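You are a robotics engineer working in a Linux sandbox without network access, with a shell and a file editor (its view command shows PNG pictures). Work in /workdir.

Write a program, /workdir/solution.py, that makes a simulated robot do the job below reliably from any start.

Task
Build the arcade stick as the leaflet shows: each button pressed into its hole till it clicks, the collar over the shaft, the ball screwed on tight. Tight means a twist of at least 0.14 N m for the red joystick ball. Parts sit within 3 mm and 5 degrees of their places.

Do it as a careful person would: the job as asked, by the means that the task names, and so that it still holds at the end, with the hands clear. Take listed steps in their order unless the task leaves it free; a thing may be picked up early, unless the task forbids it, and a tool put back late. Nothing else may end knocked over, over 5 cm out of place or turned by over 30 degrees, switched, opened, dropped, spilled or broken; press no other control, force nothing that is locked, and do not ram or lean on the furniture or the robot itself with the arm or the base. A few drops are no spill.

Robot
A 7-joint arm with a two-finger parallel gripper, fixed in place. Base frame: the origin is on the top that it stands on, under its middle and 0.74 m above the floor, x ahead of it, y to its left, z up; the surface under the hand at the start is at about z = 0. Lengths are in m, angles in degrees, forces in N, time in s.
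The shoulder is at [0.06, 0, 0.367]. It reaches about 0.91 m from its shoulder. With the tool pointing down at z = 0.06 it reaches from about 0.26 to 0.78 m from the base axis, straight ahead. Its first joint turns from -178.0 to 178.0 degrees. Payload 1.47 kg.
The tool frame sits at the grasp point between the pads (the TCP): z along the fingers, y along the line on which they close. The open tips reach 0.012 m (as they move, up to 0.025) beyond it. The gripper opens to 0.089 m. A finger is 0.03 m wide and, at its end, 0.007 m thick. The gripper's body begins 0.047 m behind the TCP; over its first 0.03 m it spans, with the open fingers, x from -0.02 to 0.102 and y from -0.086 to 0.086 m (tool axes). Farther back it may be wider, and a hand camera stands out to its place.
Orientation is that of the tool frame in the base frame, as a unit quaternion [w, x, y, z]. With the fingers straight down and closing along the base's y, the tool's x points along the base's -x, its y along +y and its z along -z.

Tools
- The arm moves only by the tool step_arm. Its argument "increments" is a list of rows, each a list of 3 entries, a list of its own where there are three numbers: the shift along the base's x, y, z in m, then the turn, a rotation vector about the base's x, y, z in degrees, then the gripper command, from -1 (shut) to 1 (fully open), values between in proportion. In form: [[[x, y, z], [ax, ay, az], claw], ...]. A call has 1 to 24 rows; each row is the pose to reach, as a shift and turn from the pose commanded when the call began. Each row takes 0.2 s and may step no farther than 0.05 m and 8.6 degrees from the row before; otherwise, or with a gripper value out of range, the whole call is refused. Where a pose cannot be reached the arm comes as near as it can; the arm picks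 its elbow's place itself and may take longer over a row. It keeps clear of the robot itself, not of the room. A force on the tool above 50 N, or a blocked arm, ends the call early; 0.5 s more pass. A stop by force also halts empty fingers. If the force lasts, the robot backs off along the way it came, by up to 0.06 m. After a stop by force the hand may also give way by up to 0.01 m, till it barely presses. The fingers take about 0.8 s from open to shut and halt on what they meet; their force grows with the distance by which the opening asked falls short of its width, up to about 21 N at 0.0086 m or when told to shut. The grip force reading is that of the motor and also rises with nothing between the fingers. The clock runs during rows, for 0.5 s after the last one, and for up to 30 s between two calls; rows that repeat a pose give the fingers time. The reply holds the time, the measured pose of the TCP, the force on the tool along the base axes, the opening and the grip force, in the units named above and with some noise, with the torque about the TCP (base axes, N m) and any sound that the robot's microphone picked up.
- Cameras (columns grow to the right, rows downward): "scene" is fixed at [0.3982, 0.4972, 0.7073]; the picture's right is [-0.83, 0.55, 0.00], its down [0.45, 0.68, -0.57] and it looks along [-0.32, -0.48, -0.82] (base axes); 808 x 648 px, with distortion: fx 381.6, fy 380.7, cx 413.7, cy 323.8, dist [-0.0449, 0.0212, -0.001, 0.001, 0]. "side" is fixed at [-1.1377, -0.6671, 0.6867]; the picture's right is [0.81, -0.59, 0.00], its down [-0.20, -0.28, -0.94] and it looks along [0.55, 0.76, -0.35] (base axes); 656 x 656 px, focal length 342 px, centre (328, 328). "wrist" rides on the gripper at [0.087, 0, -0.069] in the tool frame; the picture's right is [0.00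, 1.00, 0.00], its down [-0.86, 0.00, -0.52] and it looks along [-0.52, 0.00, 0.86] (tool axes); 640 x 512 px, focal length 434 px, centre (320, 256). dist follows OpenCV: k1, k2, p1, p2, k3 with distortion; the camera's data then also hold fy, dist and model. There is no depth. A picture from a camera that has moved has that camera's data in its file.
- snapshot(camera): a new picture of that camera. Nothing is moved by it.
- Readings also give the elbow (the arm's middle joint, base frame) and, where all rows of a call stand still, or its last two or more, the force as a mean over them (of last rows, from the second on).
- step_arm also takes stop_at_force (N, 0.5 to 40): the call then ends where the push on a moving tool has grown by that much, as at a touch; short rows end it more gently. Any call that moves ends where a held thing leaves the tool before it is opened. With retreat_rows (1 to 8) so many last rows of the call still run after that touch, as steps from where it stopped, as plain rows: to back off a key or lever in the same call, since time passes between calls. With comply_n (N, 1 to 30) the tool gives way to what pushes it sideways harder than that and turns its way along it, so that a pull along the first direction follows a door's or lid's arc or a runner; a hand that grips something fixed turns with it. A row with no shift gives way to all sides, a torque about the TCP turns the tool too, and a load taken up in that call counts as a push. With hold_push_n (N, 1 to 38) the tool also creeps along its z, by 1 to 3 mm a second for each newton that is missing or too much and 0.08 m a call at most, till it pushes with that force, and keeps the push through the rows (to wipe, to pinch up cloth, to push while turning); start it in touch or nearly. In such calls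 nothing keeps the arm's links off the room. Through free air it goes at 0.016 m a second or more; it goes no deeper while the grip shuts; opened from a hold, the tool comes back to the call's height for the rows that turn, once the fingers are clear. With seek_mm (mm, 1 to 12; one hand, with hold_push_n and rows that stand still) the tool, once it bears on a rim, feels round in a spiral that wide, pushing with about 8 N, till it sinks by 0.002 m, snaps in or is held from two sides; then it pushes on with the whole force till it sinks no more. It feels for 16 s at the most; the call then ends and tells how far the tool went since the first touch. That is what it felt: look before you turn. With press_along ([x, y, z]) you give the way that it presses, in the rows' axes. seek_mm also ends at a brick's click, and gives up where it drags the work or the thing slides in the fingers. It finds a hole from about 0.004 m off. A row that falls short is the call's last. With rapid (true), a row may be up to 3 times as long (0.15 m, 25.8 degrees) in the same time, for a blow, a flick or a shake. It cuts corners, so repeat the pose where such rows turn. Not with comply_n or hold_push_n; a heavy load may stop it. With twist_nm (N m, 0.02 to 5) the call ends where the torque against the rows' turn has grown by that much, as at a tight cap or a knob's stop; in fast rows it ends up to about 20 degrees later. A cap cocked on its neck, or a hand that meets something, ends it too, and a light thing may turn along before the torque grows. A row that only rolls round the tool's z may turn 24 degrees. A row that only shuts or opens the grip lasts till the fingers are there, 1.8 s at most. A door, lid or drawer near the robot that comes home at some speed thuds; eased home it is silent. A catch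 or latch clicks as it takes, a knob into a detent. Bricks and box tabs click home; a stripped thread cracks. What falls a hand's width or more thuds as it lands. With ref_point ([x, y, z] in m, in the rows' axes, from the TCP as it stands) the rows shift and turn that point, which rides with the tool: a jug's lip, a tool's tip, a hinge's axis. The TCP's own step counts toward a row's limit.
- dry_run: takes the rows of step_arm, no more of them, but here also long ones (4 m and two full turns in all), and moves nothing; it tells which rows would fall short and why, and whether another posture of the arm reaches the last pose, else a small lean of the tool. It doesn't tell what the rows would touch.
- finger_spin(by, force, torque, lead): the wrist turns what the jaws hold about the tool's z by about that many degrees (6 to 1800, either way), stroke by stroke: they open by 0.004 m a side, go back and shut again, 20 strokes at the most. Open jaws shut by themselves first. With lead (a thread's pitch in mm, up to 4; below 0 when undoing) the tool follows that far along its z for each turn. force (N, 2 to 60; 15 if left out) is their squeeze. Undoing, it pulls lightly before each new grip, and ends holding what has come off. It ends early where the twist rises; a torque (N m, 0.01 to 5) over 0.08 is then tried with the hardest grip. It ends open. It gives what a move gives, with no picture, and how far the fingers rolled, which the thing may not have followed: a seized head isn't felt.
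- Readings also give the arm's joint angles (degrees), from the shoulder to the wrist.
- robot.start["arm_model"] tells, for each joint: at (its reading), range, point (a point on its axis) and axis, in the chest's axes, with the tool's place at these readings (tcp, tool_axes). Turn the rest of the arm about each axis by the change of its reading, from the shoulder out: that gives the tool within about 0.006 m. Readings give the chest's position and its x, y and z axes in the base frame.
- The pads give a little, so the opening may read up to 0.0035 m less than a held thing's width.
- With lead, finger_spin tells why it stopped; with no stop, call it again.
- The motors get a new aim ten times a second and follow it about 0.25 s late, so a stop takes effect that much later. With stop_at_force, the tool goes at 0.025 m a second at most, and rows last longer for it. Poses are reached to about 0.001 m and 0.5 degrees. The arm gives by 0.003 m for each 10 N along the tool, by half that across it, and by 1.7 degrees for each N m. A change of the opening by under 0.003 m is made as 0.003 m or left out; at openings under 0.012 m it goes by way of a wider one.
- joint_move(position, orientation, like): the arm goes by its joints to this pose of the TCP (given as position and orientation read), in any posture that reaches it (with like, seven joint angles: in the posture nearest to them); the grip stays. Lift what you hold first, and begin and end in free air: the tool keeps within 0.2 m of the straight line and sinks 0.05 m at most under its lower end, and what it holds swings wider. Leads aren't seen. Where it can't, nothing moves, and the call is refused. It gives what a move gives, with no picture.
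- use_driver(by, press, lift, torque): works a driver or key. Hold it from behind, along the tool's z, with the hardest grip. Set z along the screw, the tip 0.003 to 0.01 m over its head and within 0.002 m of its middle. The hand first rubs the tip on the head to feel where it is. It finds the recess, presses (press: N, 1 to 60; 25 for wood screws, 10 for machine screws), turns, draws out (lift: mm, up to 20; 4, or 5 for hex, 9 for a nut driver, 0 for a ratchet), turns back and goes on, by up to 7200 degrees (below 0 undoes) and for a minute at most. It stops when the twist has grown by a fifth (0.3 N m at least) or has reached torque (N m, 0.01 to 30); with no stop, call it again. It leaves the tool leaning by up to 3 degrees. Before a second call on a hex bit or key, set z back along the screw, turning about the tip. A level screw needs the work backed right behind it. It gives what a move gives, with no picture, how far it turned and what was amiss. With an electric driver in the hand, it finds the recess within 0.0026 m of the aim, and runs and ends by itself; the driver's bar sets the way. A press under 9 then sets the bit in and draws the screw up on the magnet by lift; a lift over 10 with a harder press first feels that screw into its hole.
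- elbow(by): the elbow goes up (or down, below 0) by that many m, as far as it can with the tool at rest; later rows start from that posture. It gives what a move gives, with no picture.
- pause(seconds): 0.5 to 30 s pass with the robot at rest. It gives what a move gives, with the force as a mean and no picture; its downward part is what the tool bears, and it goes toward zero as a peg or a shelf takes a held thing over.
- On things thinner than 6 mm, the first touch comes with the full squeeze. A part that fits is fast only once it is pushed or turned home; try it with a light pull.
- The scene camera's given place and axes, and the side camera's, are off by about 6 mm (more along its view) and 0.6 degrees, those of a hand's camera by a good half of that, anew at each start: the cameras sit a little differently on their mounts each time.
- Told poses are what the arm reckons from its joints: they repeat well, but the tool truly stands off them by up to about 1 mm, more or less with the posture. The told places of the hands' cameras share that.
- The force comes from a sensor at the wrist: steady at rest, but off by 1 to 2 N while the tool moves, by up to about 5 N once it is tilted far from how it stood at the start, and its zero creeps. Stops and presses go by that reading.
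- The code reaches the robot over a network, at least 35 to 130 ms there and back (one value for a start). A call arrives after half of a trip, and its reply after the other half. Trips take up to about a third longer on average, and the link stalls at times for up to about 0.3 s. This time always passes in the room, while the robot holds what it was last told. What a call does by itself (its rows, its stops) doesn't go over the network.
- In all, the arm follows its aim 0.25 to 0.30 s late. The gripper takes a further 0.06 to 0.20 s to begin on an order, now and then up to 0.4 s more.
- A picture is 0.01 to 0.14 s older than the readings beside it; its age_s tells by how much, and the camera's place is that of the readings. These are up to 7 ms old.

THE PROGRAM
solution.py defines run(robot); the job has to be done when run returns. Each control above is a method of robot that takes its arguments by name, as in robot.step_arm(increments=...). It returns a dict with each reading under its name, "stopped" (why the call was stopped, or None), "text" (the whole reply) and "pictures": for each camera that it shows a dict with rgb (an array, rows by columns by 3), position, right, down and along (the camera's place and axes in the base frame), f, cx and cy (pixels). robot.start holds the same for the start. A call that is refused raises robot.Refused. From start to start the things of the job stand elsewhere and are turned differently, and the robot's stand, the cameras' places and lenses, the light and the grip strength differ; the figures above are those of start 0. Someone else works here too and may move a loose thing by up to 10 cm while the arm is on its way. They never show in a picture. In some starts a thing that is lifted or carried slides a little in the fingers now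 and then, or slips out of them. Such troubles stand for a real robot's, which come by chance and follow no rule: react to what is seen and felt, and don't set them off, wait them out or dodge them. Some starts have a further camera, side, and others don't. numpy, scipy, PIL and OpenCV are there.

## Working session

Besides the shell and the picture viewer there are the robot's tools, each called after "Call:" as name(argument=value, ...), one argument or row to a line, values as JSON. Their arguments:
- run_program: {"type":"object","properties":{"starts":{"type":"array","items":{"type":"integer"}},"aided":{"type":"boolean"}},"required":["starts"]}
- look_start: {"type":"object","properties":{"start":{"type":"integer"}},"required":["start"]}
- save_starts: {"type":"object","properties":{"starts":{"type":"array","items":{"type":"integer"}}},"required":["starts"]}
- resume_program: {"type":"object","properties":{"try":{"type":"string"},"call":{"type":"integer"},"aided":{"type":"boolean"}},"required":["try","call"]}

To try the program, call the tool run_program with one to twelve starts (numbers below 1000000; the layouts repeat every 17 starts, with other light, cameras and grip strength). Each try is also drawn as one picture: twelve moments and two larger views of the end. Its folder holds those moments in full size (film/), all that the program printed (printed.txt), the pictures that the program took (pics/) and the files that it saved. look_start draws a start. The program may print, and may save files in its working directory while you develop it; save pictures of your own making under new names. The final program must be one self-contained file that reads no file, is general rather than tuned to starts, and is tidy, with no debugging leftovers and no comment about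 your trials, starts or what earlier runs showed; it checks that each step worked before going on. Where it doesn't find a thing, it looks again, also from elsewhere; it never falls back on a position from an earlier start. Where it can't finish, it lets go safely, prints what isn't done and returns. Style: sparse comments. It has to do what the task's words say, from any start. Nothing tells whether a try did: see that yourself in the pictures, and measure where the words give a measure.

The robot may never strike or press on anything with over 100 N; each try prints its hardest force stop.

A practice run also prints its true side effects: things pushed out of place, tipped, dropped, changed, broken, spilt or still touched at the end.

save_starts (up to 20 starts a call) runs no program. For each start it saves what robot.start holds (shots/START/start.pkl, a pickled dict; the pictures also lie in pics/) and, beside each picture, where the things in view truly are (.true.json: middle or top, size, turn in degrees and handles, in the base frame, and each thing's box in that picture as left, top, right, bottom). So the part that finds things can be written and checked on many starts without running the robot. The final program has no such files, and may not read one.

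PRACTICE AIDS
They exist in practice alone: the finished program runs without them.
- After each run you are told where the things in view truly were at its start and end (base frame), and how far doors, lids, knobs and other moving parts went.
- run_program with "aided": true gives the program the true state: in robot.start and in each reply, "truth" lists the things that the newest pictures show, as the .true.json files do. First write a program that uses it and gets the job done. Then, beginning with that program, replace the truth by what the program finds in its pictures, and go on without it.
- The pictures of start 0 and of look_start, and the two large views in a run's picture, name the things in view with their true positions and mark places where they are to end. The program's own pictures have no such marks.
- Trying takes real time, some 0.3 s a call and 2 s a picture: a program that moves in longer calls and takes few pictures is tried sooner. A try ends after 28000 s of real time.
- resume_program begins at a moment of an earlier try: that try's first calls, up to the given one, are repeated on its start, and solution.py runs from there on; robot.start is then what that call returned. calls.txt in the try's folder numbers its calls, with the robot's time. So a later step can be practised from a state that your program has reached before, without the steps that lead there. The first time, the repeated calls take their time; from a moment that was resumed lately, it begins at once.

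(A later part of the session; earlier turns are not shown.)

View /workdir/v/m.jpg

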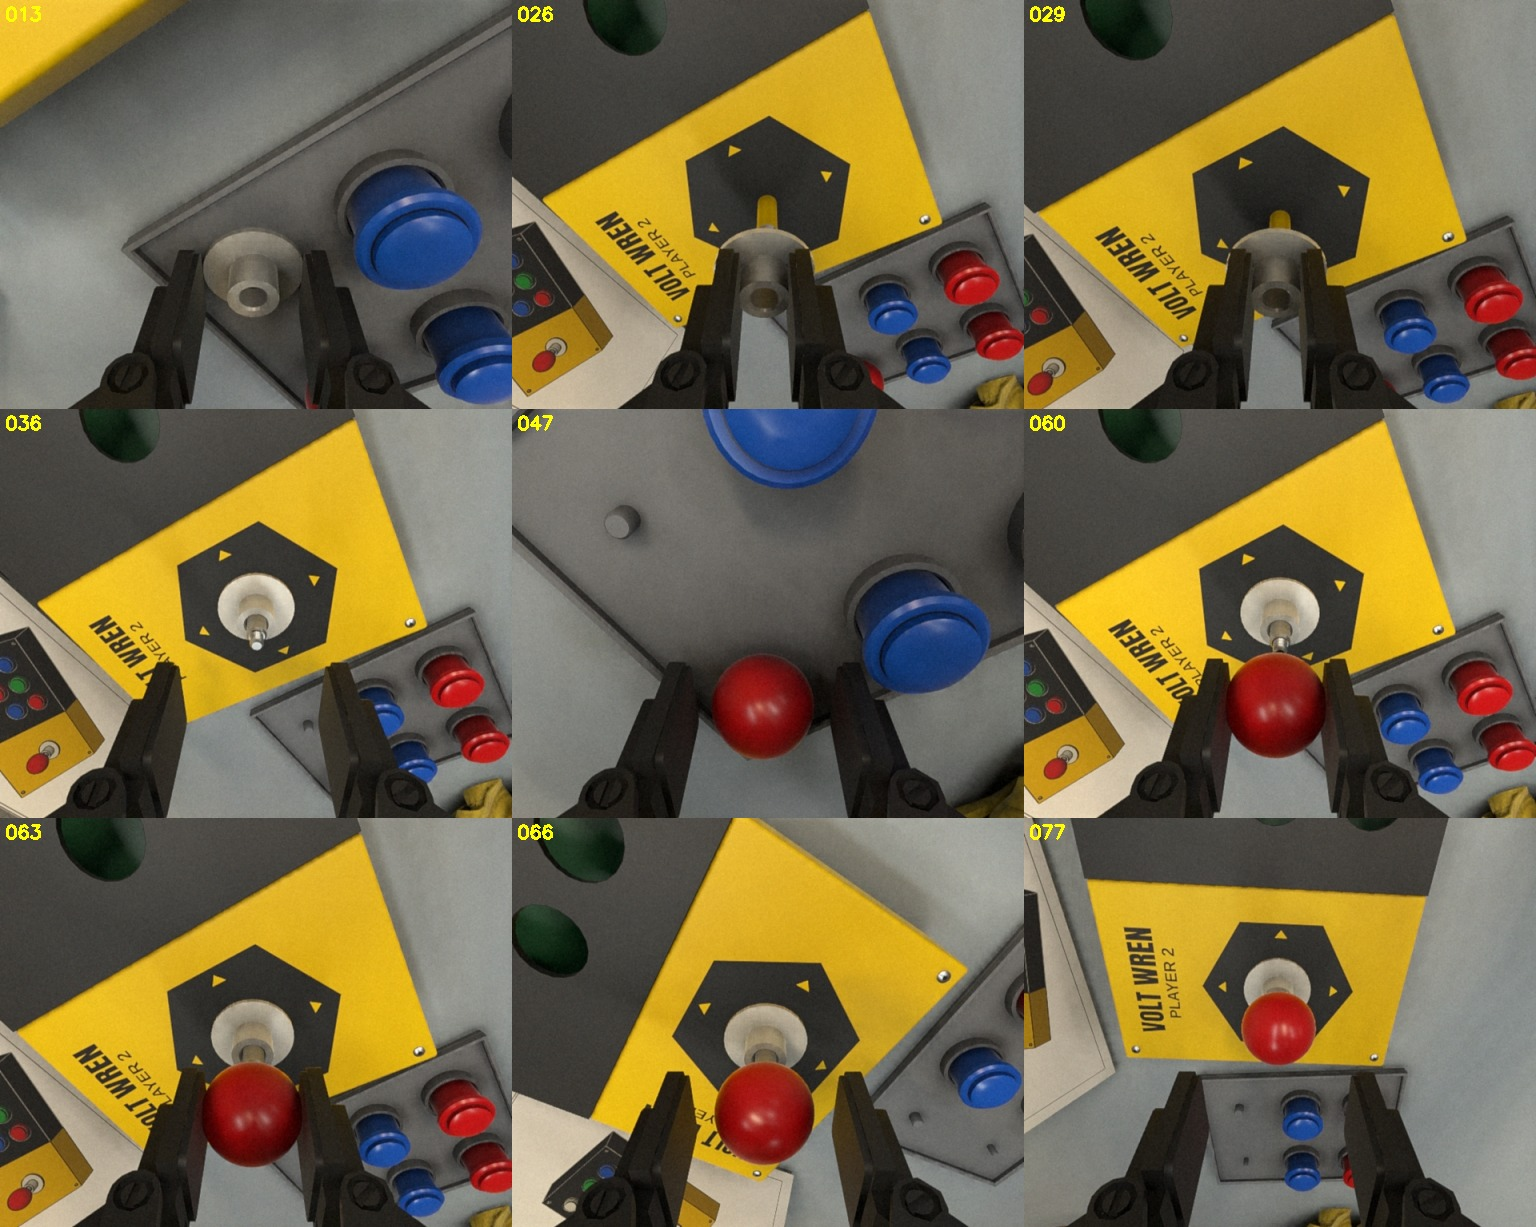

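```bash
cd /workdir; mkdir -p src; cat > src/a_head.py <<'EOF'
"""Builds the arcade stick: eight snap-in buttons, the dust collar and the ball top."""
import cv2
import numpy as np
from scipy.optimize import least_squares
from scipy.spatial.transform import Rotation

UP = np.array([0.0, 0.0, 1.0])

# Case frame: x from the stick to the buttons, y towards COIN and START.
PANEL = 0.049
CASE_HALF = (0.14, 0.085)
YELLOW_END = -0.03
SHAFT = (-0.086, -0.010)
SHAFT_TOP = 0.082
HEXAGON = 0.044

# The leaflet's steps in order: colour, hole, hole radius.
HOLES = [
    ("white", (0.100, 0.057), 0.012), ("yellow", (0.056, 0.057), 0.012),
    ("red", (0.056, 0.005), 0.015), ("red", (0.012, -0.049), 0.015),
    ("blue", (0.012, -0.005), 0.015), ("blue", (0.100, -0.041), 0.015),
    ("green", (0.100, 0.003), 0.015), ("green", (0.056, -0.039), 0.015),
]


def unit(v):
    v = np.asarray(v, float)
    return v / np.maximum(np.linalg.norm(v, axis=-1, keepdims=True), 1e-12)


def turn(rotvec):
    return Rotation.from_rotvec(rotvec).as_matrix()


def wrap(angle):
    return (angle + np.pi) % (2 * np.pi) - np.pi


def to_base(pose, points):
    """Points given in a frame (x, y, yaw) that lies on the table, in the base frame."""
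    return np.asarray(points, float) @ turn(UP * pose[2]).T + [pose[0], pose[1], 0.0]


def to_local(pose, points):
    return (np.asarray(points, float) - [pose[0], pose[1], 0.0]) @ turn(UP * pose[2])
EOF
cat > src/b_view.py <<'EOF'


class View:
    """A picture with its camera; fix holds the mount's error (shift, turn) in camera axes."""

    def __init__(self, picture, fix=None):
        self.rgb = np.asarray(picture["rgb"], np.float32)
        self.told = np.array(picture["position"], float)
        axes = np.array([picture["right"], picture["down"], picture["along"]], float).T
        self.told_axes = Rotation.from_matrix(axes).as_matrix()
        self.focal = np.array([picture["f"], picture.get("fy", picture["f"])], float)
        self.centre = np.array([picture["cx"], picture["cy"]], float) - 0.5
        self.dist = np.array(picture.get("dist", np.zeros(5)), float)
        self.free = np.ones(self.rgb.shape[:2], np.uint8)
        self.correct(np.zeros(6) if fix is None else fix)

    def correct(self, fix):
        self.eye = self.told + self.told_axes @ fix[:3]
        self.axes = self.told_axes @ turn(fix[3:])

    def project(self, points):
        local = (np.asarray(points, float) - self.eye) @ self.axes
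        n = local[..., :2] / np.maximum(local[..., 2:], 1e-3)
        if self.dist.any():
            k1, k2, p1, p2, k3 = self.dist[:5]
            x, y = np.clip(n[..., 0], -3, 3), np.clip(n[..., 1], -3, 3)
            r2 = x * x + y * y
            gain = 1 + r2 * (k1 + r2 * (k2 + r2 * k3))
            n = np.stack([x * gain + 2 * p1 * x * y + p2 * (r2 + 2 * x * x),
                          y * gain + p1 * (r2 + 2 * y * y) + 2 * p2 * x * y], -1)
        return n * self.focal + self.centre

    def on_level(self, pixels, z):
        matrix = np.array([[self.focal[0], 0, self.centre[0]], [0, self.focal[1], self.centre[1]], [0, 0, 1]])
        n = cv2.undistortPoints(np.asarray(pixels, float).reshape(-1, 1, 2), matrix, self.dist).reshape(-1, 2)
        rays = np.c_[n, np.ones(len(n))] @ self.axes.T
        return self.eye + rays * ((z - self.eye[2]) / np.minimum(rays[:, 2:], -1e-3))

    def sample(self, image, pixels):
        pixels = np.clip(pixels, -9999, 9999).astype(np.float32)
        return cv2.remap(image, pixels[..., 0], pixels[..., 1], cv2.INTER_LINEAR)

    def sees(self, pixels):
        height, width = self.free.shape
        u, v = np.round(np.clip(pixels[..., 0], -1, width)), np.round(np.clip(pixels[..., 1], -1, height))
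        inside = (u >= 2) & (u < width - 2) & (v >= 2) & (v < height - 2)
        return inside & (self.free[(v * inside).astype(int), (u * inside).astype(int)] > 0)

    def hide(self, points):
        hull = cv2.convexHull(np.clip(self.project(points), -3000, 3000).astype(np.int32))
        cv2.fillConvexPoly(self.free, hull, 0)

    def scale(self, point):
        """Pixels per metre at a point."""
        return self.focal[0] / max((point - self.eye) @ self.axes[:, 2], 0.02)


def find_edges(view, image, points, outward, tangents, span):
    """Looks across each model edge for the nearest strong step; a one-channel image must fall outwards."""
    pixels = view.project(points)
    along = unit(view.project(points + 1e-4 * tangents) - pixels)
    normals = np.c_[along[:, 1], -along[:, 0]]
    normals *= np.sign(np.sum(normals * (view.project(points + 1e-4 * outward) - pixels), 1) + 1e-12)[:, None]
    steps = np.arange(-span - 1.5, span + 1.6, 0.5)
    line = pixels[:, None] + steps[:, None] * normals[:, None]
    profile = sum(view.sample(image, line + k * along[:, None]) for k in (-2, -1, 0, 1, 2)) / 5
    drop = profile[:, :-4] - profile[:, 4:]
    drop = np.linalg.norm(drop, axis=2) / np.sqrt(3) if drop.ndim == 3 else np.maximum(drop, 0)
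    steps = steps[2:-2]
    peak = (drop[:, 1:-1] >= drop[:, :-2]) & (drop[:, 1:-1] > drop[:, 2:])
    best = np.argmax(peak * drop[:, 1:-1] * np.exp(-0.5 * (steps[1:-1] / span) ** 2), 1) + 1
    rows = np.arange(len(pixels))
    a, b, c = drop[rows, best - 1], drop[rows, best], drop[rows, best + 1]
    offset = steps[best] + 0.25 * np.clip((c - a) / np.maximum(2 * b - a - c, 1e-6), -1, 1)
    seen = view.sees(pixels) & view.sees(line[:, 0]) & view.sees(line[:, -1])
    return pixels + offset[:, None] * normals, normals, b * peak[rows, best - 1], seen


def circle(radius, z, count, centre=(0.0, 0.0)):
    """Points, outward directions and tangents of a level circle."""
    a = (np.arange(count) + 0.5) * 2 * np.pi / count
    outward = np.c_[np.cos(a), np.sin(a), np.zeros(count)]
    return np.stack([outward * radius + [centre[0], centre[1], z], outward, np.cross(UP, outward)], 1)


def segment(a, b, pitch=0.003):
    a, b = np.asarray(a, float), np.asarray(b, float)
    count = max(2, int(np.linalg.norm(b - a) / pitch))
    points = a + np.linspace(0.06, 0.94, count)[:, None] * (b - a)
    tangents = np.tile(unit(b - a), (count, 1))
    return np.stack([points, np.cross(tangents, UP), tangents], 1)
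EOF
cat > cal_case.py <<'EOF'
exec(open('src/a_head.py').read()); exec(open('src/b_view.py').read())
import pickle
np.set_printoptions(precision=2,suppress=True,linewidth=160)
def load(run, idx=None):
    L=pickle.load(open(f'runs/{run}/log.pkl','rb'))
    return [View(s['pictures']['wrist']) for i,(t,s) in enumerate(L) if idx is None or i in idx]
def hide_fingers(v,w=0.089):
    R=v.told_axes@np.array([[0,-0.856,-0.517],[1,0,0],[0,-0.517,0.856]]).T; p=v.told-R@[0.087,0,-0.069]
    for s in (-1,1):
        v.hide(p+np.array([[x,s*y,z] for x in(-.02,.02) for y in (w/2-.004,w/2+.014) for z in (-0.03,0.018)])@R.T)
        v.hide(p+np.array([[x,s*y,z] for x in(-.02,.024) for y in (w/2-.004,.09) for z in (-0.04,-0.01)])@R.T)
sets=[(load('003_start9',[0,1,2,3,4,5]),[0.356,0.23,np.radians(-91)]),(load('006_start2',[0,1,2,3,4,5,6,7,8,9,10]),[0.265,0.003,np.radians(-103)])]
for vs,_ in sets:
    for v in vs: hide_fingers(v)
g0=np.r_[np.array([h[1] for h in HOLES]).ravel(),0.012,0.015,SHAFT,HEXAGON,YELLOW_END,0.14,0.085,PANEL]
def model(g):
    z=g[24]; out=[]
    for i in range(8): out.append(circle(g[16+(i>1)],z,40,g[2*i:2*i+2]))
    hx=circle(g[20],z,6,g[18:20])[:,0]
    for i in range(6): out.append(segment(hx[i-1],hx[i],0.0028)[:13])
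    out.append(segment((g[21],-.08,z),(g[21],.08,z)))
    a,b=g[22],g[23]
    out+= [segment((a,-.08,z),(a,.08,z)),segment((-a,-.08,z),(-a,.08,z)),segment((-.135,b,z),(.135,b,z)),segment((-.135,-b,z),(.135,-b,z))]
    return np.concatenate(out), np.concatenate([[i]*len(o) for i,o in enumerate(out)])
x=np.r_[g0,np.concatenate([np.r_[p,np.zeros(6)] for _,p in sets]),np.zeros(2*sum(len(s[0]) for s in sets))]
x0=x.copy()
sig=np.r_[np.full(24,0.002),1e-5,np.tile(np.r_[0.01,0.01,0.05,[0.003]*3,[0.006]*3],len(sets)),np.full(2*sum(len(s[0]) for s in sets),0.0003)]
def each(x):
    k=25+9*len(sets)
    for j,(vs,_) in enumerate(sets):
        s=x[25+9*j:34+9*j]
        for v in vs:
            v.correct(s[3:]); yield v,s[:3]+np.r_[x[k:k+2],0]; k+=2
for span in (14,8,4,2.5,2,2):
    M,lab=model(x[:25]); obs=[]
    for v,pose in each(x):
        R=turn(UP*pose[2])
        t,n,s,seen=find_edges(v,v.rgb,to_base(pose,M[:,0]),M[:,1]@R.T,M[:,2]@R.T,span)
        e=to_local(pose,v.eye)
        ok=seen&(s>5)
        ok&=~((lab==15)&(e[0]>0.14))&~((lab==16)&(e[0]<-0.14))&~((lab==17)&(e[1]>0.085))&~((lab==18)&(e[1]<-0.085))
        obs.append((t[ok],n[ok],ok))
    def res(x,raw=False):
        M,_=model(x[:25]); r=[]
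        for (v,pose),(t,n,ok) in zip(each(x),obs):
            r.append(np.sum((v.project(to_base(pose,M[ok,0]))-t)*n,1))
        if raw: return r
        r=np.concatenate(r); c=span/4
        return np.r_[np.sign(r)*c*np.sqrt(np.log1p((r/c)**2)),(x-x0)/sig]
    x=least_squares(res,x,x_scale=sig,max_nfev=8).x
    r=res(x,True); print(span,[(len(a),round(float(np.median(np.abs(a))),2)) for a in r if len(a)])
print(x[:16].reshape(8,2)*1000, x[16:25]*1000)
for j in range(len(sets)):
    s=x[25+9*j:34+9*j]; print(s[:2]*1000,np.degrees(s[2]),s[3:6]*1000,np.degrees(s[6:]))
print(x[25+9*len(sets):].reshape(-1,2).T*1000)
pickle.dump(x,open('cal.pkl','wb'))
EOF
time python3 cal_case.py
```

```text
14 [(581, 0.26), (499, 0.36), (356, 0.36), (257, 0.53), (557, 0.26), (616, 0.35), (346, 0.17), (597, 0.14), (398, 0.15), (397, 0.16), (351, 0.23), (299, 0.27), (274, 0.17), (275, 0.45), (466, 0.21), (466, 0.27), (302, 0.31)]
8 [(589, 0.25), (509, 0.24), (370, 0.31), (279, 0.45), (576, 0.24), (629, 0.37), (366, 0.18), (601, 0.15), (414, 0.14), (409, 0.15), (362, 0.18), (305, 0.25), (285, 0.15), (279, 0.47), (488, 0.19), (471, 0.23), (303, 0.23)]
4 [(593, 0.21), (507, 0.22), (376, 0.3), (289, 0.41), (581, 0.2), (632, 0.34), (376, 0.16), (604, 0.14), (422, 0.14), (413, 0.13), (367, 0.16), (309, 0.21), (289, 0.13), (280, 0.47), (492, 0.18), (476, 0.2), (308, 0.2)]
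2.5 [(596, 0.2), (509, 0.2), (376, 0.31), (290, 0.37), (581, 0.17), (633, 0.29), (379, 0.16), (607, 0.13), (426, 0.14), (416, 0.11), (369, 0.16), (309, 0.19), (294, 0.12), (281, 0.43), (492, 0.17), (476, 0.2), (311, 0.17)]
2 [(596, 0.18), (509, 0.19), (377, 0.33), (285, 0.34), (581, 0.16), (634, 0.27), (379, 0.15), (607, 0.12), (426, 0.14), (416, 0.1), (359, 0.15), (307, 0.18), (294, 0.13), (281, 0.41), (493, 0.17), (477, 0.17), (311, 0.15)]
2 [(596, 0.18), (509, 0.2), (377, 0.33), (281, 0.33), (581, 0.16), (634, 0.26), (379, 0.15), (607, 0.12), (426, 0.14), (416, 0.1), (358, 0.15), (305, 0.18), (294, 0.13), (280, 0.41), (493, 0.17), (477, 0.18), (311, 0.14)]
[[ 99.69  55.96]
 [ 55.62  56.02]
 [ 55.61   3.99]
 [ 11.58 -50.03]
 [ 11.61  -5.98]
 [ 99.64 -42.06]
 [ 99.63   1.95]
 [ 55.62 -40.02]] [ 11.96  14.95 -85.57 -12.    43.61 -30.66 139.58  84.96  49.  ]
[355.29 229.27] -91.23835556983506 [ 1.34 -2.59 -3.06] [-0.29 -0.01 -0.11]
[265.69   3.14] -103.31658074270972 [-0.99  1.67 -0.44] [ 0.2   0.07 -0.02]
[[-0.06  0.06  0.17 -0.15 -0.15  0.14 -0.08 -0.19  0.04 -0.01  0.08 -0.05  0.21 -0.02 -0.    0.1  -0.07]
 [ 0.01 -0.28  0.35 -0.11 -0.09  0.11 -0.14 -0.17  0.02 -0.07  0.06  0.02 -0.04  0.28 -0.05  0.04  0.04]]
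real	0m37.101s
user	0m44.989s
sys	0m0.783s
```

```bash
cd /workdir; python3 - <<'EOF'
import re
s=open('src/a_head.py').read()
s=s.replace('SHAFT = (-0.086, -0.010)','SHAFT = (-0.085, -0.012)').replace('HEXAGON = 0.044','HEXAGON = 0.0437')
s=s.replace('0.057)','0.056)').replace('0.005), 0.015','0.004), 0.015',1).replace('-0.049)','-0.050)').replace('-0.005)','-0.006)').replace('-0.041)','-0.042)').replace('0.003), 0.015','0.002), 0.015').replace('-0.039)','-0.040)')
open('src/a_head.py','w').write(s)
EOF
grep -A6 '^HOLES' src/a_head.py
cat > cal_part.py <<'EOF'
exec(open('src/a_head.py').read()); exec(open('src/b_view.py').read())
import pickle
np.set_printoptions(precision=2,suppress=True,linewidth=160)
fix=pickle.load(open('cal.pkl','rb'))[28:34]
def load(run):
    L=pickle.load(open(f'runs/{run}/log.pkl','rb'))
    return [View(s['pictures']['wrist'],fix) for i,(t,s) in enumerate(L)]
V=load('003_start9'); W=load('005_start9'); X=load('007_start9')
def crop(v,c,circles,size=80,k=4):
    u=v.project(np.array(c)+[0,0,0.012]); u0=np.round(u-size).astype(int)
    im=cv2.warpAffine((255*(v.rgb/255)**0.7).astype(np.uint8)[:,:,::-1].copy(),np.array([[k,0,-k*u0[0]],[0,k,-k*u0[1]]],float),(2*size*k,2*size*k),flags=cv2.INTER_CUBIC)
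    for r,z in circles:
        for p in (v.project(circle(r,z,40)[:,0]+c)-u0)*k: cv2.circle(im,tuple(int(round(a)) for a in p),1,(255,0,255) ,-1)
    return im
big=[(0.0147,0),(0.017,0.022),(0.017,0.025),(0.0125,0.026),(0.0125,0.029)]
small=[(0.0117,0),(0.014,0.022),(0.014,0.025),(0.0095,0.026),(0.0095,0.029)]
col=[(0.019,0),(0.019,0.002),(0.009,0.016),(0.005,0.016)]
ims=[crop(V[11],[0.323,0.4515,0.005],big),crop(V[9],[0.323,0.4515,0.005],big),crop(V[13],[0.377,-0.065,0.005],small),crop(W[2],[0.322,-0.069,0.005],small,80),crop(V[9],[0.378,0.455,0.005],col),crop(X[1],[0.378,0.455,0.005],col)]
cv2.imwrite('v/m.jpg',np.vstack([np.hstack(ims[:3]),np.hstack(ims[3:])]))
EOF
python3 cal_part.py
```

```text
HOLES = [
    ("white", (0.100, 0.056), 0.012), ("yellow", (0.056, 0.056), 0.012),
    ("red", (0.056, 0.004), 0.015), ("red", (0.012, -0.050), 0.015),
    ("blue", (0.012, -0.006), 0.015), ("blue", (0.100, -0.042), 0.015),
    ("green", (0.100, 0.002), 0.015), ("green", (0.056, -0.040), 0.015),
]
```

View /workdir/v/m.jpg

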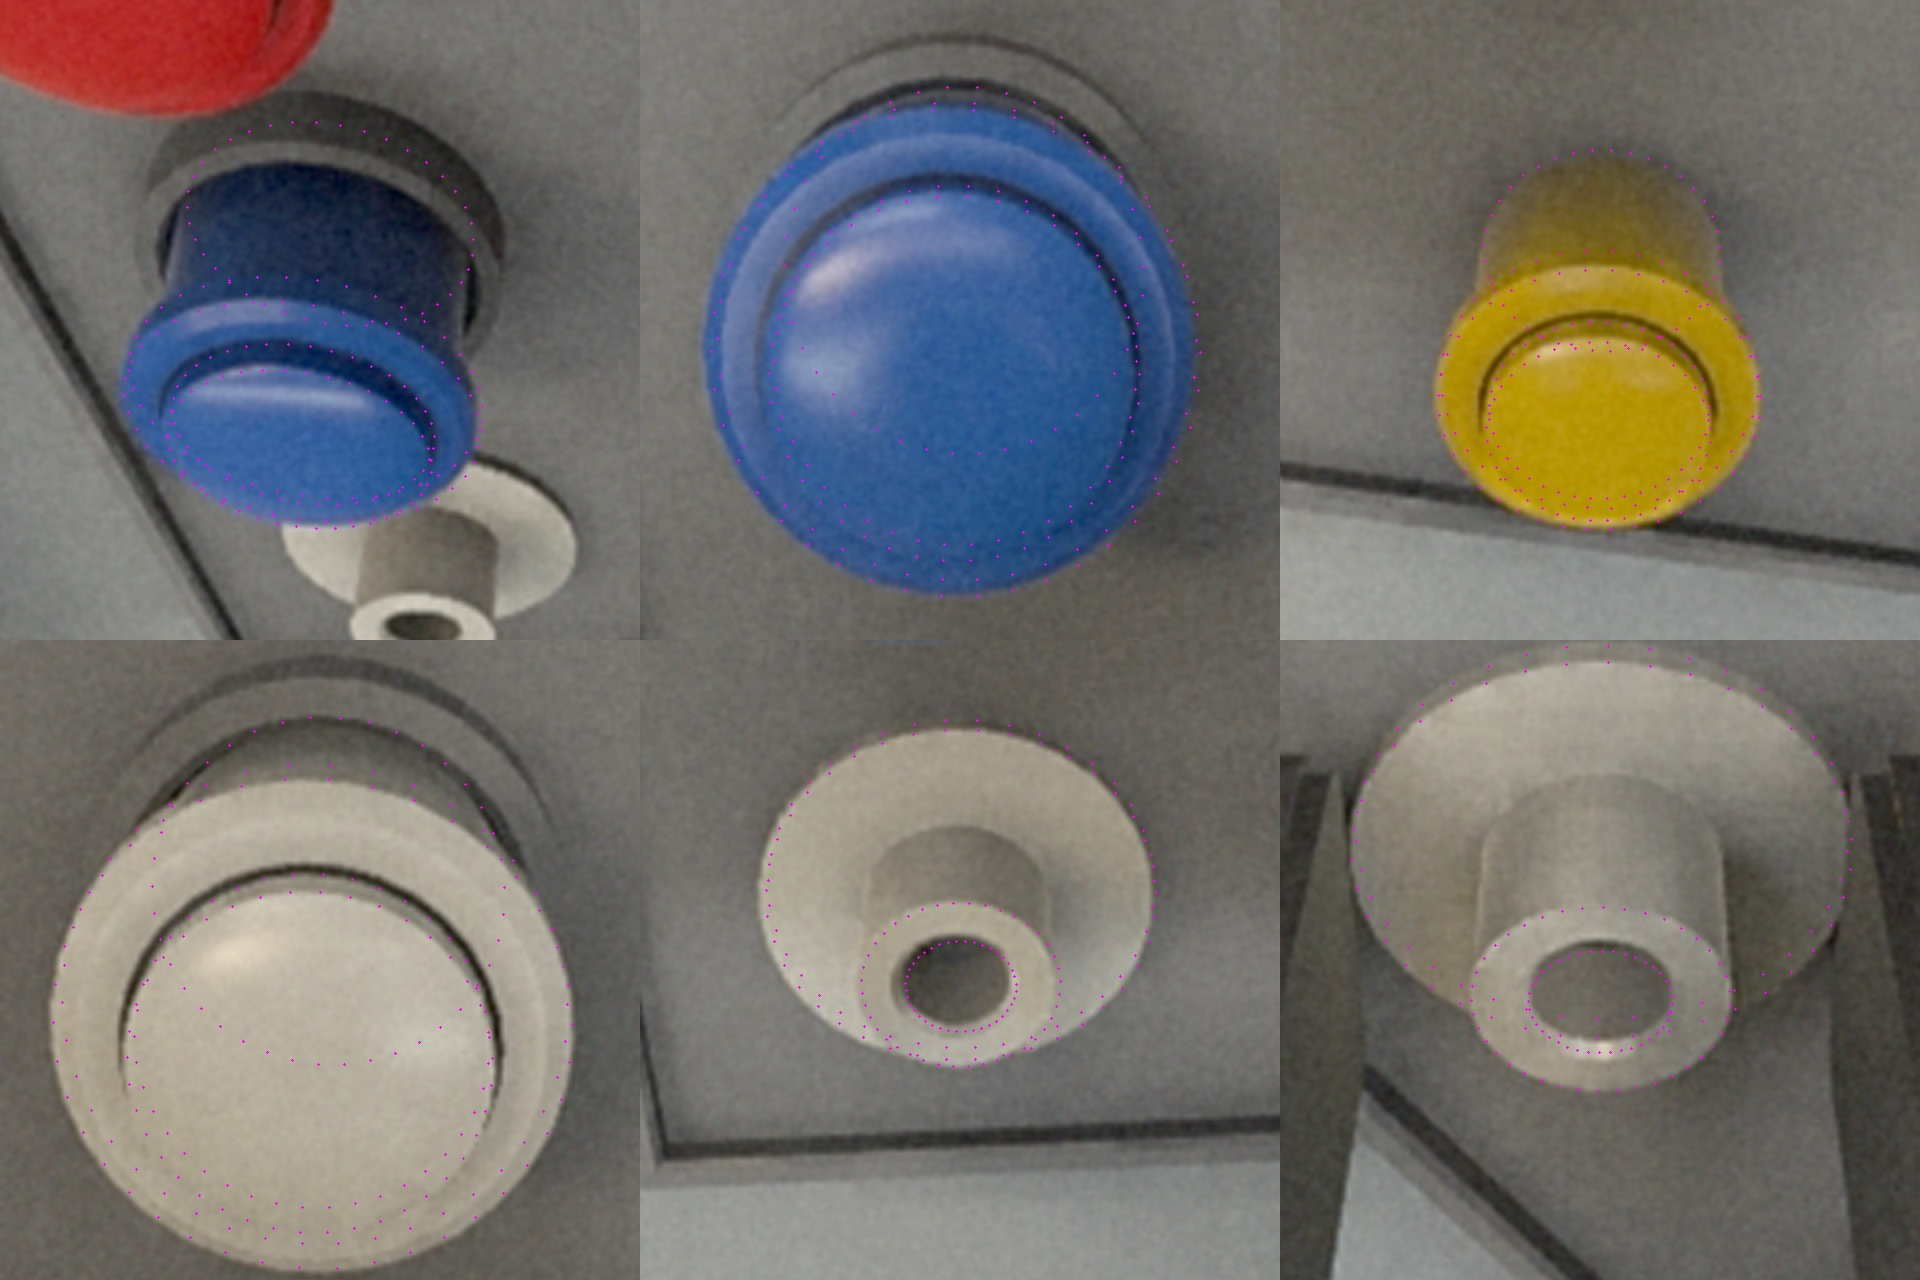

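```bash
cd /workdir; cat > src/c_case.py <<'EOF'


def robust(residuals, width):
    return np.sign(residuals) * width * np.sqrt(np.log1p((residuals / width) ** 2))


def tone(rgb, colour):
    """One channel in which a thing of this colour is bright."""
    r, g, b = rgb[..., 0], rgb[..., 1], rgb[..., 2]
    if colour == "white":
        return np.minimum(np.minimum(r, g), b)
    if colour == "yellow":
        return np.minimum(r, 1.3 * g) - b
    if colour == "red":
        return r - 1.15 * g
    return g - 0.8 * r - 0.2 * b if colour == "green" else b - 0.8 * r - 0.2 * g


def likeness(rgb, colour):
    """From 0 to 1, how surely each pixel has this colour."""
    r, g, b = (rgb[..., i] + 8 for i in range(3))
    if colour == "yellow":
        ratio = np.minimum(np.minimum(r, g) / b / 1.3, 2.1 * np.minimum(g / r, r / g))
    elif colour == "red":
        ratio = r / np.maximum(g, b) / 1.45
    elif colour == "green":
        ratio = np.minimum(g / r / 1.1, 1.08 * g / b)
    else:
        ratio = np.minimum(b / r / 1.15, 1.06 * b / g)
    return np.clip((ratio - 1.05) / 0.25, 0, 1)


def level_map(view, z, centre, half, cell):
    """The picture laid flat on the level z: its colours, which cells are seen, and their places."""
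    steps = np.arange(-half, half, cell)
    x, y = np.meshgrid(centre[0] + steps, centre[1] + steps)
    places = np.stack([x, y, np.full_like(x, z)], -1)
    pixels = view.project(places)
    return view.sample(cv2.GaussianBlur(view.rgb, (0, 0), 1.0), pixels), view.sees(pixels), places


def case_kernels(yaw, cell):
    steps = np.arange(-0.2, 0.2001, cell)
    u, v = np.meshgrid(steps, steps)
    x, y = u * np.cos(yaw) + v * np.sin(yaw), v * np.cos(yaw) - u * np.sin(yaw)
    dx, dy = abs(x - SHAFT[0]), abs(y - SHAFT[1])
    hexagon = np.maximum(dx, 0.5 * dx + 0.866 * dy) < 0.866 * HEXAGON
    top = (abs(x) < CASE_HALF[0]) & (abs(y) < CASE_HALF[1])
    around = ~top & (abs(x) < CASE_HALF[0] + 0.03) & (abs(y) < CASE_HALF[1] + 0.03)
    yellow, black, hexagon, around = (np.float32(m / m.sum()) for m in (
        top & (x < YELLOW_END) & ~hexagon, top & (x > YELLOW_END), hexagon, around))
    return yellow - 0.5 * hexagon - 0.7 * black - 0.5 * around, 0.15 * (yellow + around - hexagon) - 0.15 * black


def search_case(view):
    """The best match for the yellow and black top: its pose and a score of up to about 1.3."""
    pose, half, yaws = np.array([0.3, 0.0, 0.0]), 0.85, np.radians(np.arange(0, 360, 6))
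    for cell in (0.008, 0.002):
        rgb, seen, places = level_map(view, PANEL, pose, half, cell)
        if seen.sum() < 50:
            return pose, 0.0
        light = np.log(rgb[..., :2].mean(2) + 5)
        light = np.float32(np.clip(light - np.percentile(light[seen], 60), -1.5, 0.5) * seen)
        yellow = np.float32(likeness(rgb, "yellow") * seen)
        score = -np.inf
        for yaw in yaws:
            first, second = case_kernels(yaw, cell)
            match = cv2.matchTemplate(yellow, first, cv2.TM_CCORR) + cv2.matchTemplate(light, second, cv2.TM_CCORR)
            i, j = np.unravel_index(match.argmax(), match.shape)
            if match[i, j] > score:
                score, best = match[i, j], np.r_[places[i + len(first) // 2, j + len(first) // 2, :2], yaw]
        pose, half, yaws = best, 0.225, best[2] + np.radians(np.arange(-6, 6.1, 1))
    return pose, float(score)


def case_edges(eye, filled):
    """Edges of the case's top, and of its foot where a wall faces the eye (case frame)."""
    edges = [circle(radius, PANEL, 36, place) for i, (_, place, radius) in enumerate(HOLES) if i not in filled]
    corners = circle(HEXAGON, PANEL, 6, SHAFT)[:, 0]
    edges += [segment(corners[i - 1], corners[i]) for i in range(6)]
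    a, b = CASE_HALF
    edges.append(segment((YELLOW_END, -b, PANEL), (YELLOW_END, b, PANEL), 0.004))
    for side in (-1, 1):
        if side * eye[0] < a - 0.005:
            edges.append(segment((side * a, -b, PANEL), (side * a, b, PANEL), 0.005))
        if side * eye[1] < b - 0.005:
            edges.append(segment((-a, side * b, PANEL), (a, side * b, PANEL), 0.005))
    return np.concatenate(edges)


def fit_case(views, pose, filled=(), fix=None):
    """Fits the case to its edges, and with a fix given the camera's mount too.

    Returns the pose, the fix and the share of edges met in the worst view (0 where they leave the pose loose)."""
    start = np.r_[pose, [] if fix is None else fix]
    spread = np.r_[0.01, 0.01, 0.05, [] if fix is None else [0.004] * 3 + [0.007] * 3]
    models = [case_edges(to_local(pose, view.eye), filled) for view in views]
    x = start.copy()

    def misses(x):
        out = []
        for view, (points, targets, normals) in zip(views, found):
            if fix is not None:
                view.correct(x[3:])
            out.append(np.sum((view.project(to_base(x, points)) - targets) * normals, 1))
        return out

    for span in (16, 10, 6, 3, 2, 2):
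        found, counts, spin = [], [], turn(UP * x[2]).T
        for view, model in zip(views, models):
            targets, normals, strength, seen = find_edges(
                view, view.rgb, to_base(x, model[:, 0]), model[:, 1] @ spin, model[:, 2] @ spin, span)
            good = seen & (strength > 4)
            found.append((model[good, 0], targets[good], normals[good]))
            counts.append(seen.sum())
        if min(len(points) for points, _, _ in found) < 40:
            return np.array(pose), fix, 0.0
        result = least_squares(lambda x: np.r_[robust(np.concatenate(misses(x)), span / 4), (x - start) / spread],
                               x, x_scale=spread, max_nfev=8)
        x = result.x
    share = min(np.sum(abs(miss) < 0.9) / count for miss, count in zip(misses(x), counts))
    loose = np.sqrt(np.diag(np.linalg.inv(result.jac.T @ result.jac))[:2].max()) > 0.001
    return x[:3], None if fix is None else x[3:], 0.0 if loose else float(share)
EOF
cat > t_case.py <<'EOF'
for f in 'a_head b_view c_case'.split(): exec(open(f'src/{f}.py').read())
import pickle,json,time
np.set_printoptions(precision=2,suppress=True,linewidth=160)
ims=[]
for s in range(17):
    d=pickle.load(open(f'shots/{s}/start.pkl','rb'))
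    th=[t for t in json.load(open(f'shots/{s}/pics/000_scene.true.json'))['things'] if 'case' in t['name']][0]
    tp=np.r_[th['centre'][:2],np.radians(th['yaw'])]
    out=[]
    for c in ('scene','wrist'):
        t=time.time(); v=View(d['pictures'][c]); p,sc=search_case(v)
        out.append(f"{c} {(p-tp)[:2]*1000} {np.degrees(wrap(p[2]-tp[2])):.1f} score {sc:.2f} {time.time()-t:.1f}s")
    print(s,*out)
# leaflet rectified
L={}
for s in range(17):
    for c in ('scene','wrist','side'):
        for t in json.load(open(f'shots/{s}/pics/000_{c}.true.json'))['things']:
            if 'leaflet' in t['name']: L[s]=t
for s,t in L.items():
    d=pickle.load(open(f'shots/{s}/start.pkl','rb')); v=View(d['pictures']['scene'])
    u,w=np.meshgrid(np.arange(-0.24,0.24,0.001),np.arange(0.36,-0.03,-0.001))
    a=np.radians(54)
    P=np.stack([u,-0.0965+w*np.cos(a),w*np.sin(a)],-1)
    ims.append(v.sample(v.rgb,v.project(to_base(np.r_[t['centre'][:2],np.radians(t['yaw'])],P)))[:,:,::-1])
print(list(L))
while len(ims)%4: ims.append(ims[0]*0)
cv2.imwrite('v/m.jpg',np.vstack([np.hstack(ims[i:i+4]) for i in range(0,len(ims),4)]))
EOF
python3 t_case.py
```

```text
0 scene [-10.  15.] -1.0 score 1.02 0.4s wrist [ 0. -5.] 0.0 score 0.69 0.3s
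1 scene [-16.   6.] 1.0 score 1.06 0.3s wrist [454. 118.] 45.0 score 0.47 0.3s
2 scene [-6.  8.] 0.0 score 1.05 0.3s wrist [526. -96.] 99.0 score 0.40 0.3s
3 scene [-2. -8.] -2.0 score 0.93 0.3s wrist [ 0. -2.] 0.0 score 1.09 0.3s
4 scene [-4. -3.] 0.0 score 1.02 0.4s wrist [-8.  3.] -1.0 score 1.05 0.3s
5 scene [-1.  3.] 0.0 score 1.08 0.3s wrist [3. 5.] 1.0 score 0.90 0.3s
6 scene [6. 2.] 2.0 score 0.98 0.3s wrist [ 2. -4.] -1.0 score 1.10 0.3s
7 scene [-7. -2.] -1.0 score 1.06 0.4s wrist [495.  14.] 91.0 score 0.45 0.3s
8 scene [-2.  7.] -1.0 score 1.09 0.4s wrist [ 518. -349.] 59.0 score 0.59 0.3s
9 scene [-3. -3.] -3.0 score 0.98 0.4s wrist [ 1. -3.] 0.0 score 1.14 0.3s
10 scene [11.  5.] -1.0 score 1.08 0.3s wrist [-1. -1.] 2.0 score 0.72 0.3s
11 scene [-9. -9.] 0.0 score 0.88 0.4s wrist [11. -1.] 0.0 score 1.18 0.3s
12 scene [ 5. -4.] -1.0 score 1.05 0.3s wrist [543.  74.] 94.0 score 0.51 0.3s
13 scene [5. 4.] 0.0 score 1.08 0.3s wrist [1. 2.] 1.0 score 0.76 0.3s
14 scene [ 1. -7.] 0.0 score 0.99 0.3s wrist [125. 173.] -174.0 score 0.52 0.2s
15 scene [-4. -2.] -2.0 score 1.03 0.2s wrist [-4.  2.] -1.0 score 0.61 0.2s
16 scene [ -1. -10.] 2.0 score 0.87 0.2s wrist [ 1. -2.] 0.0 score 1.12 0.2s
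[0, 2, 5, 7, 8, 9, 11, 13, 14, 15][ WARN:0@12.257] global loadsave.cpp:1063 imwrite_ Unsupported depth image for selected encoder is fallbacked to CV_8U.
```

View /workdir/v/m.jpg

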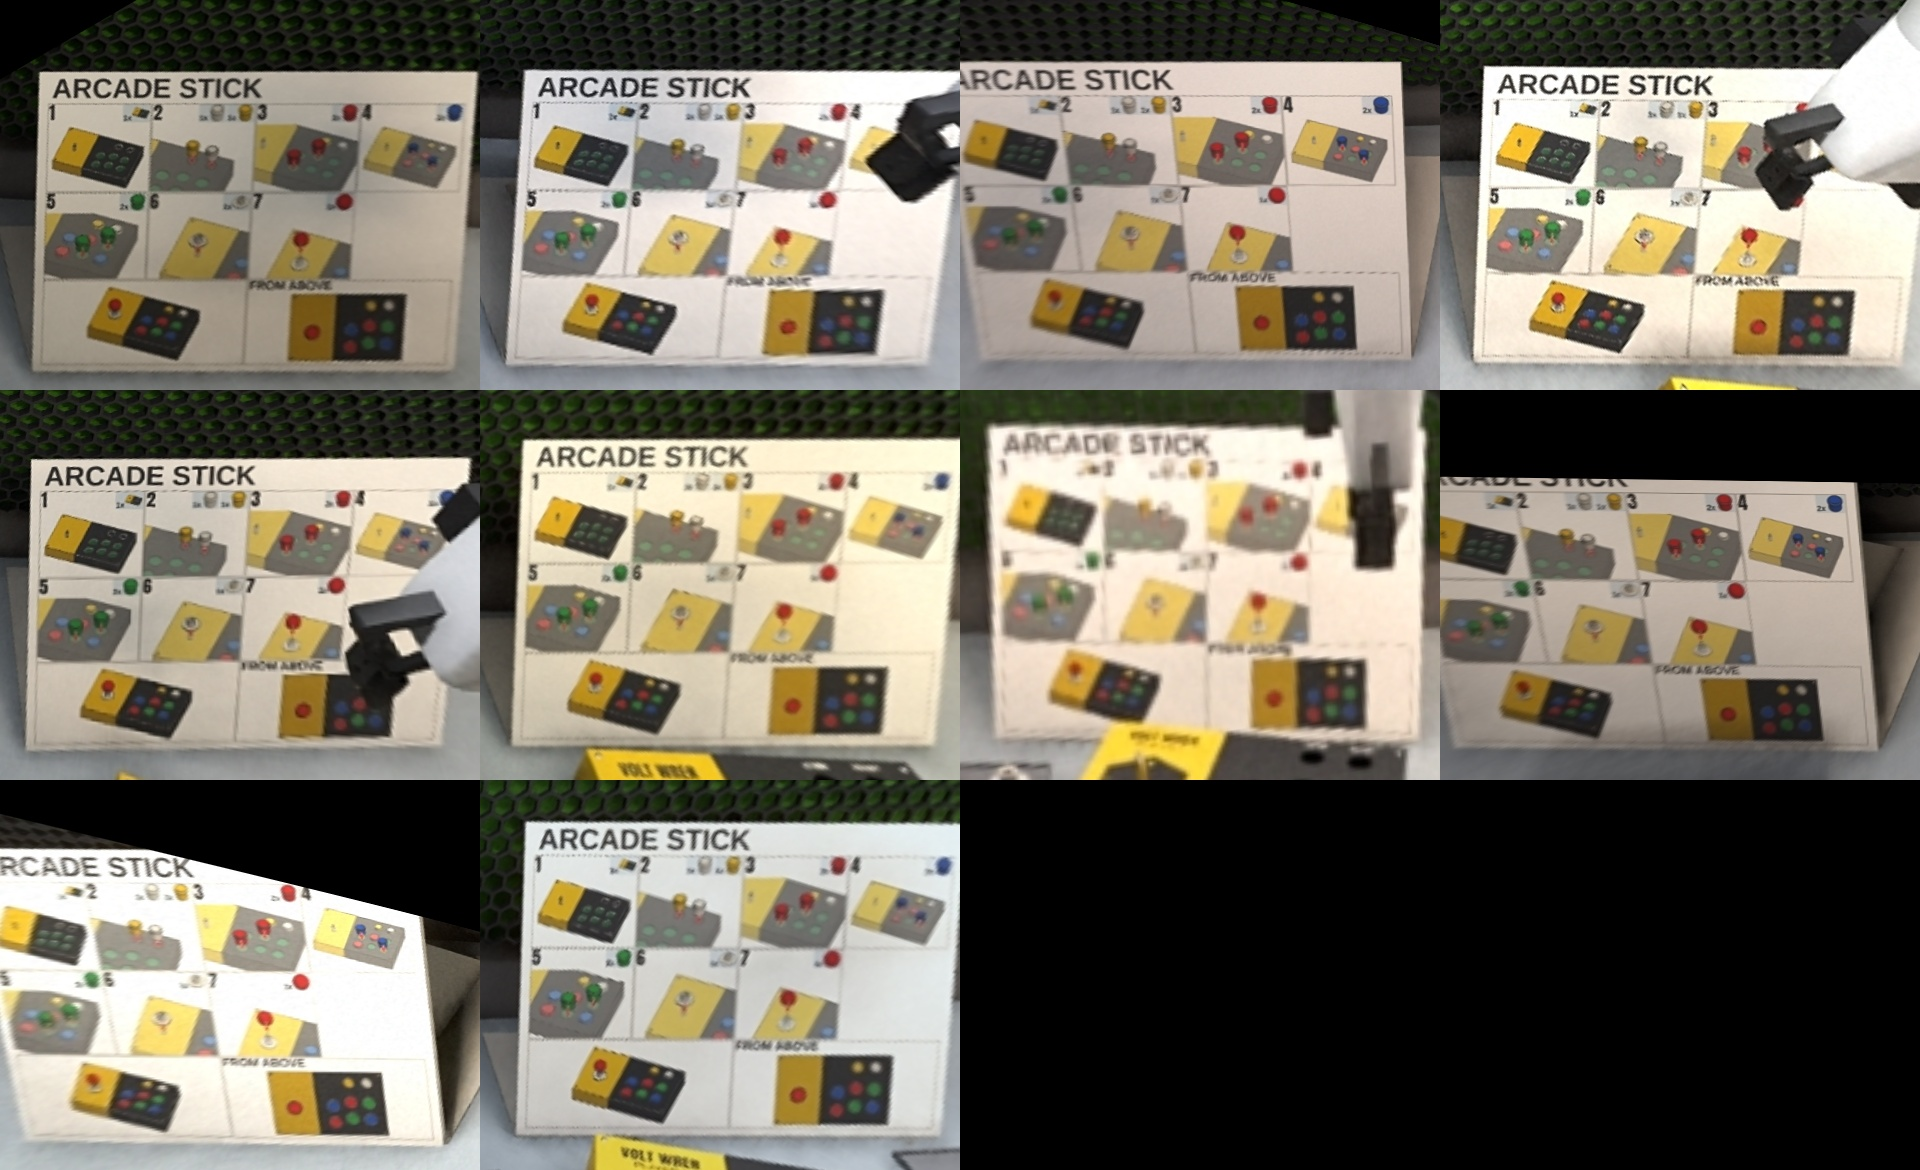

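```bash
cd /workdir; cat > t_leaf.py <<'EOF'
for f in 'a_head b_view c_case'.split(): exec(open(f'src/{f}.py').read())
import pickle,json,time
np.set_printoptions(precision=4,suppress=True,linewidth=160)
fix=pickle.load(open('cal.pkl','rb'))[28:34]
L=pickle.load(open('runs/003_start9/log.pkl','rb'))
v=View(L[-1][1]['pictures']['wrist'],fix)
uv=np.array([(601,23),(39,37),(27,444),(624,441)],float)
def pts(x,u,w): return to_base(x[:3],np.stack([u,w*np.cos(x[4]),x[3]+w*np.sin(x[4])],-1))
r=least_squares(lambda x:(v.project(pts(x,np.array([-.21,.21,.21,-.21]),np.array([0,0,x[5],x[5]])))-uv).ravel(),[0.49,0.2,-1.53,0,1.0,0.3])
x=r.x;print(x,np.degrees(x[[2,4]]),r.fun)
u,w=np.meshgrid(np.arange(-0.21,0.21,0.0005),np.arange(x[5],0,-0.0005))
im=v.sample(v.rgb,v.project(pts(x,u,w)))[:,:,::-1].astype(np.uint8).copy()
for a in range(-20,21,5): cv2.putText(im,str(a),(int((a+21)*20)-5,im.shape[0]-2),0,0.4,(255,0,255)); cv2.line(im,(int((a+21)*20),0),(int((a+21)*20),999),(255,0,255))
for a in range(0,30,5): yy=im.shape[0]-a*20; cv2.putText(im,str(a),(2,yy),0,0.4,(255,0,255)); cv2.line(im,(0,yy),(999,yy),(255,0,255))
cv2.imwrite('v/m.jpg',im)
EOF
python3 t_leaf.py
```

```text
[ 0.4853  0.2073 -1.5412  0.0053  1.0457  0.3006] [-88.3025  59.9167] [-0.0208 -0.0313 -0.019   0.0328  0.0177 -0.227   0.0198  0.2197]
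```

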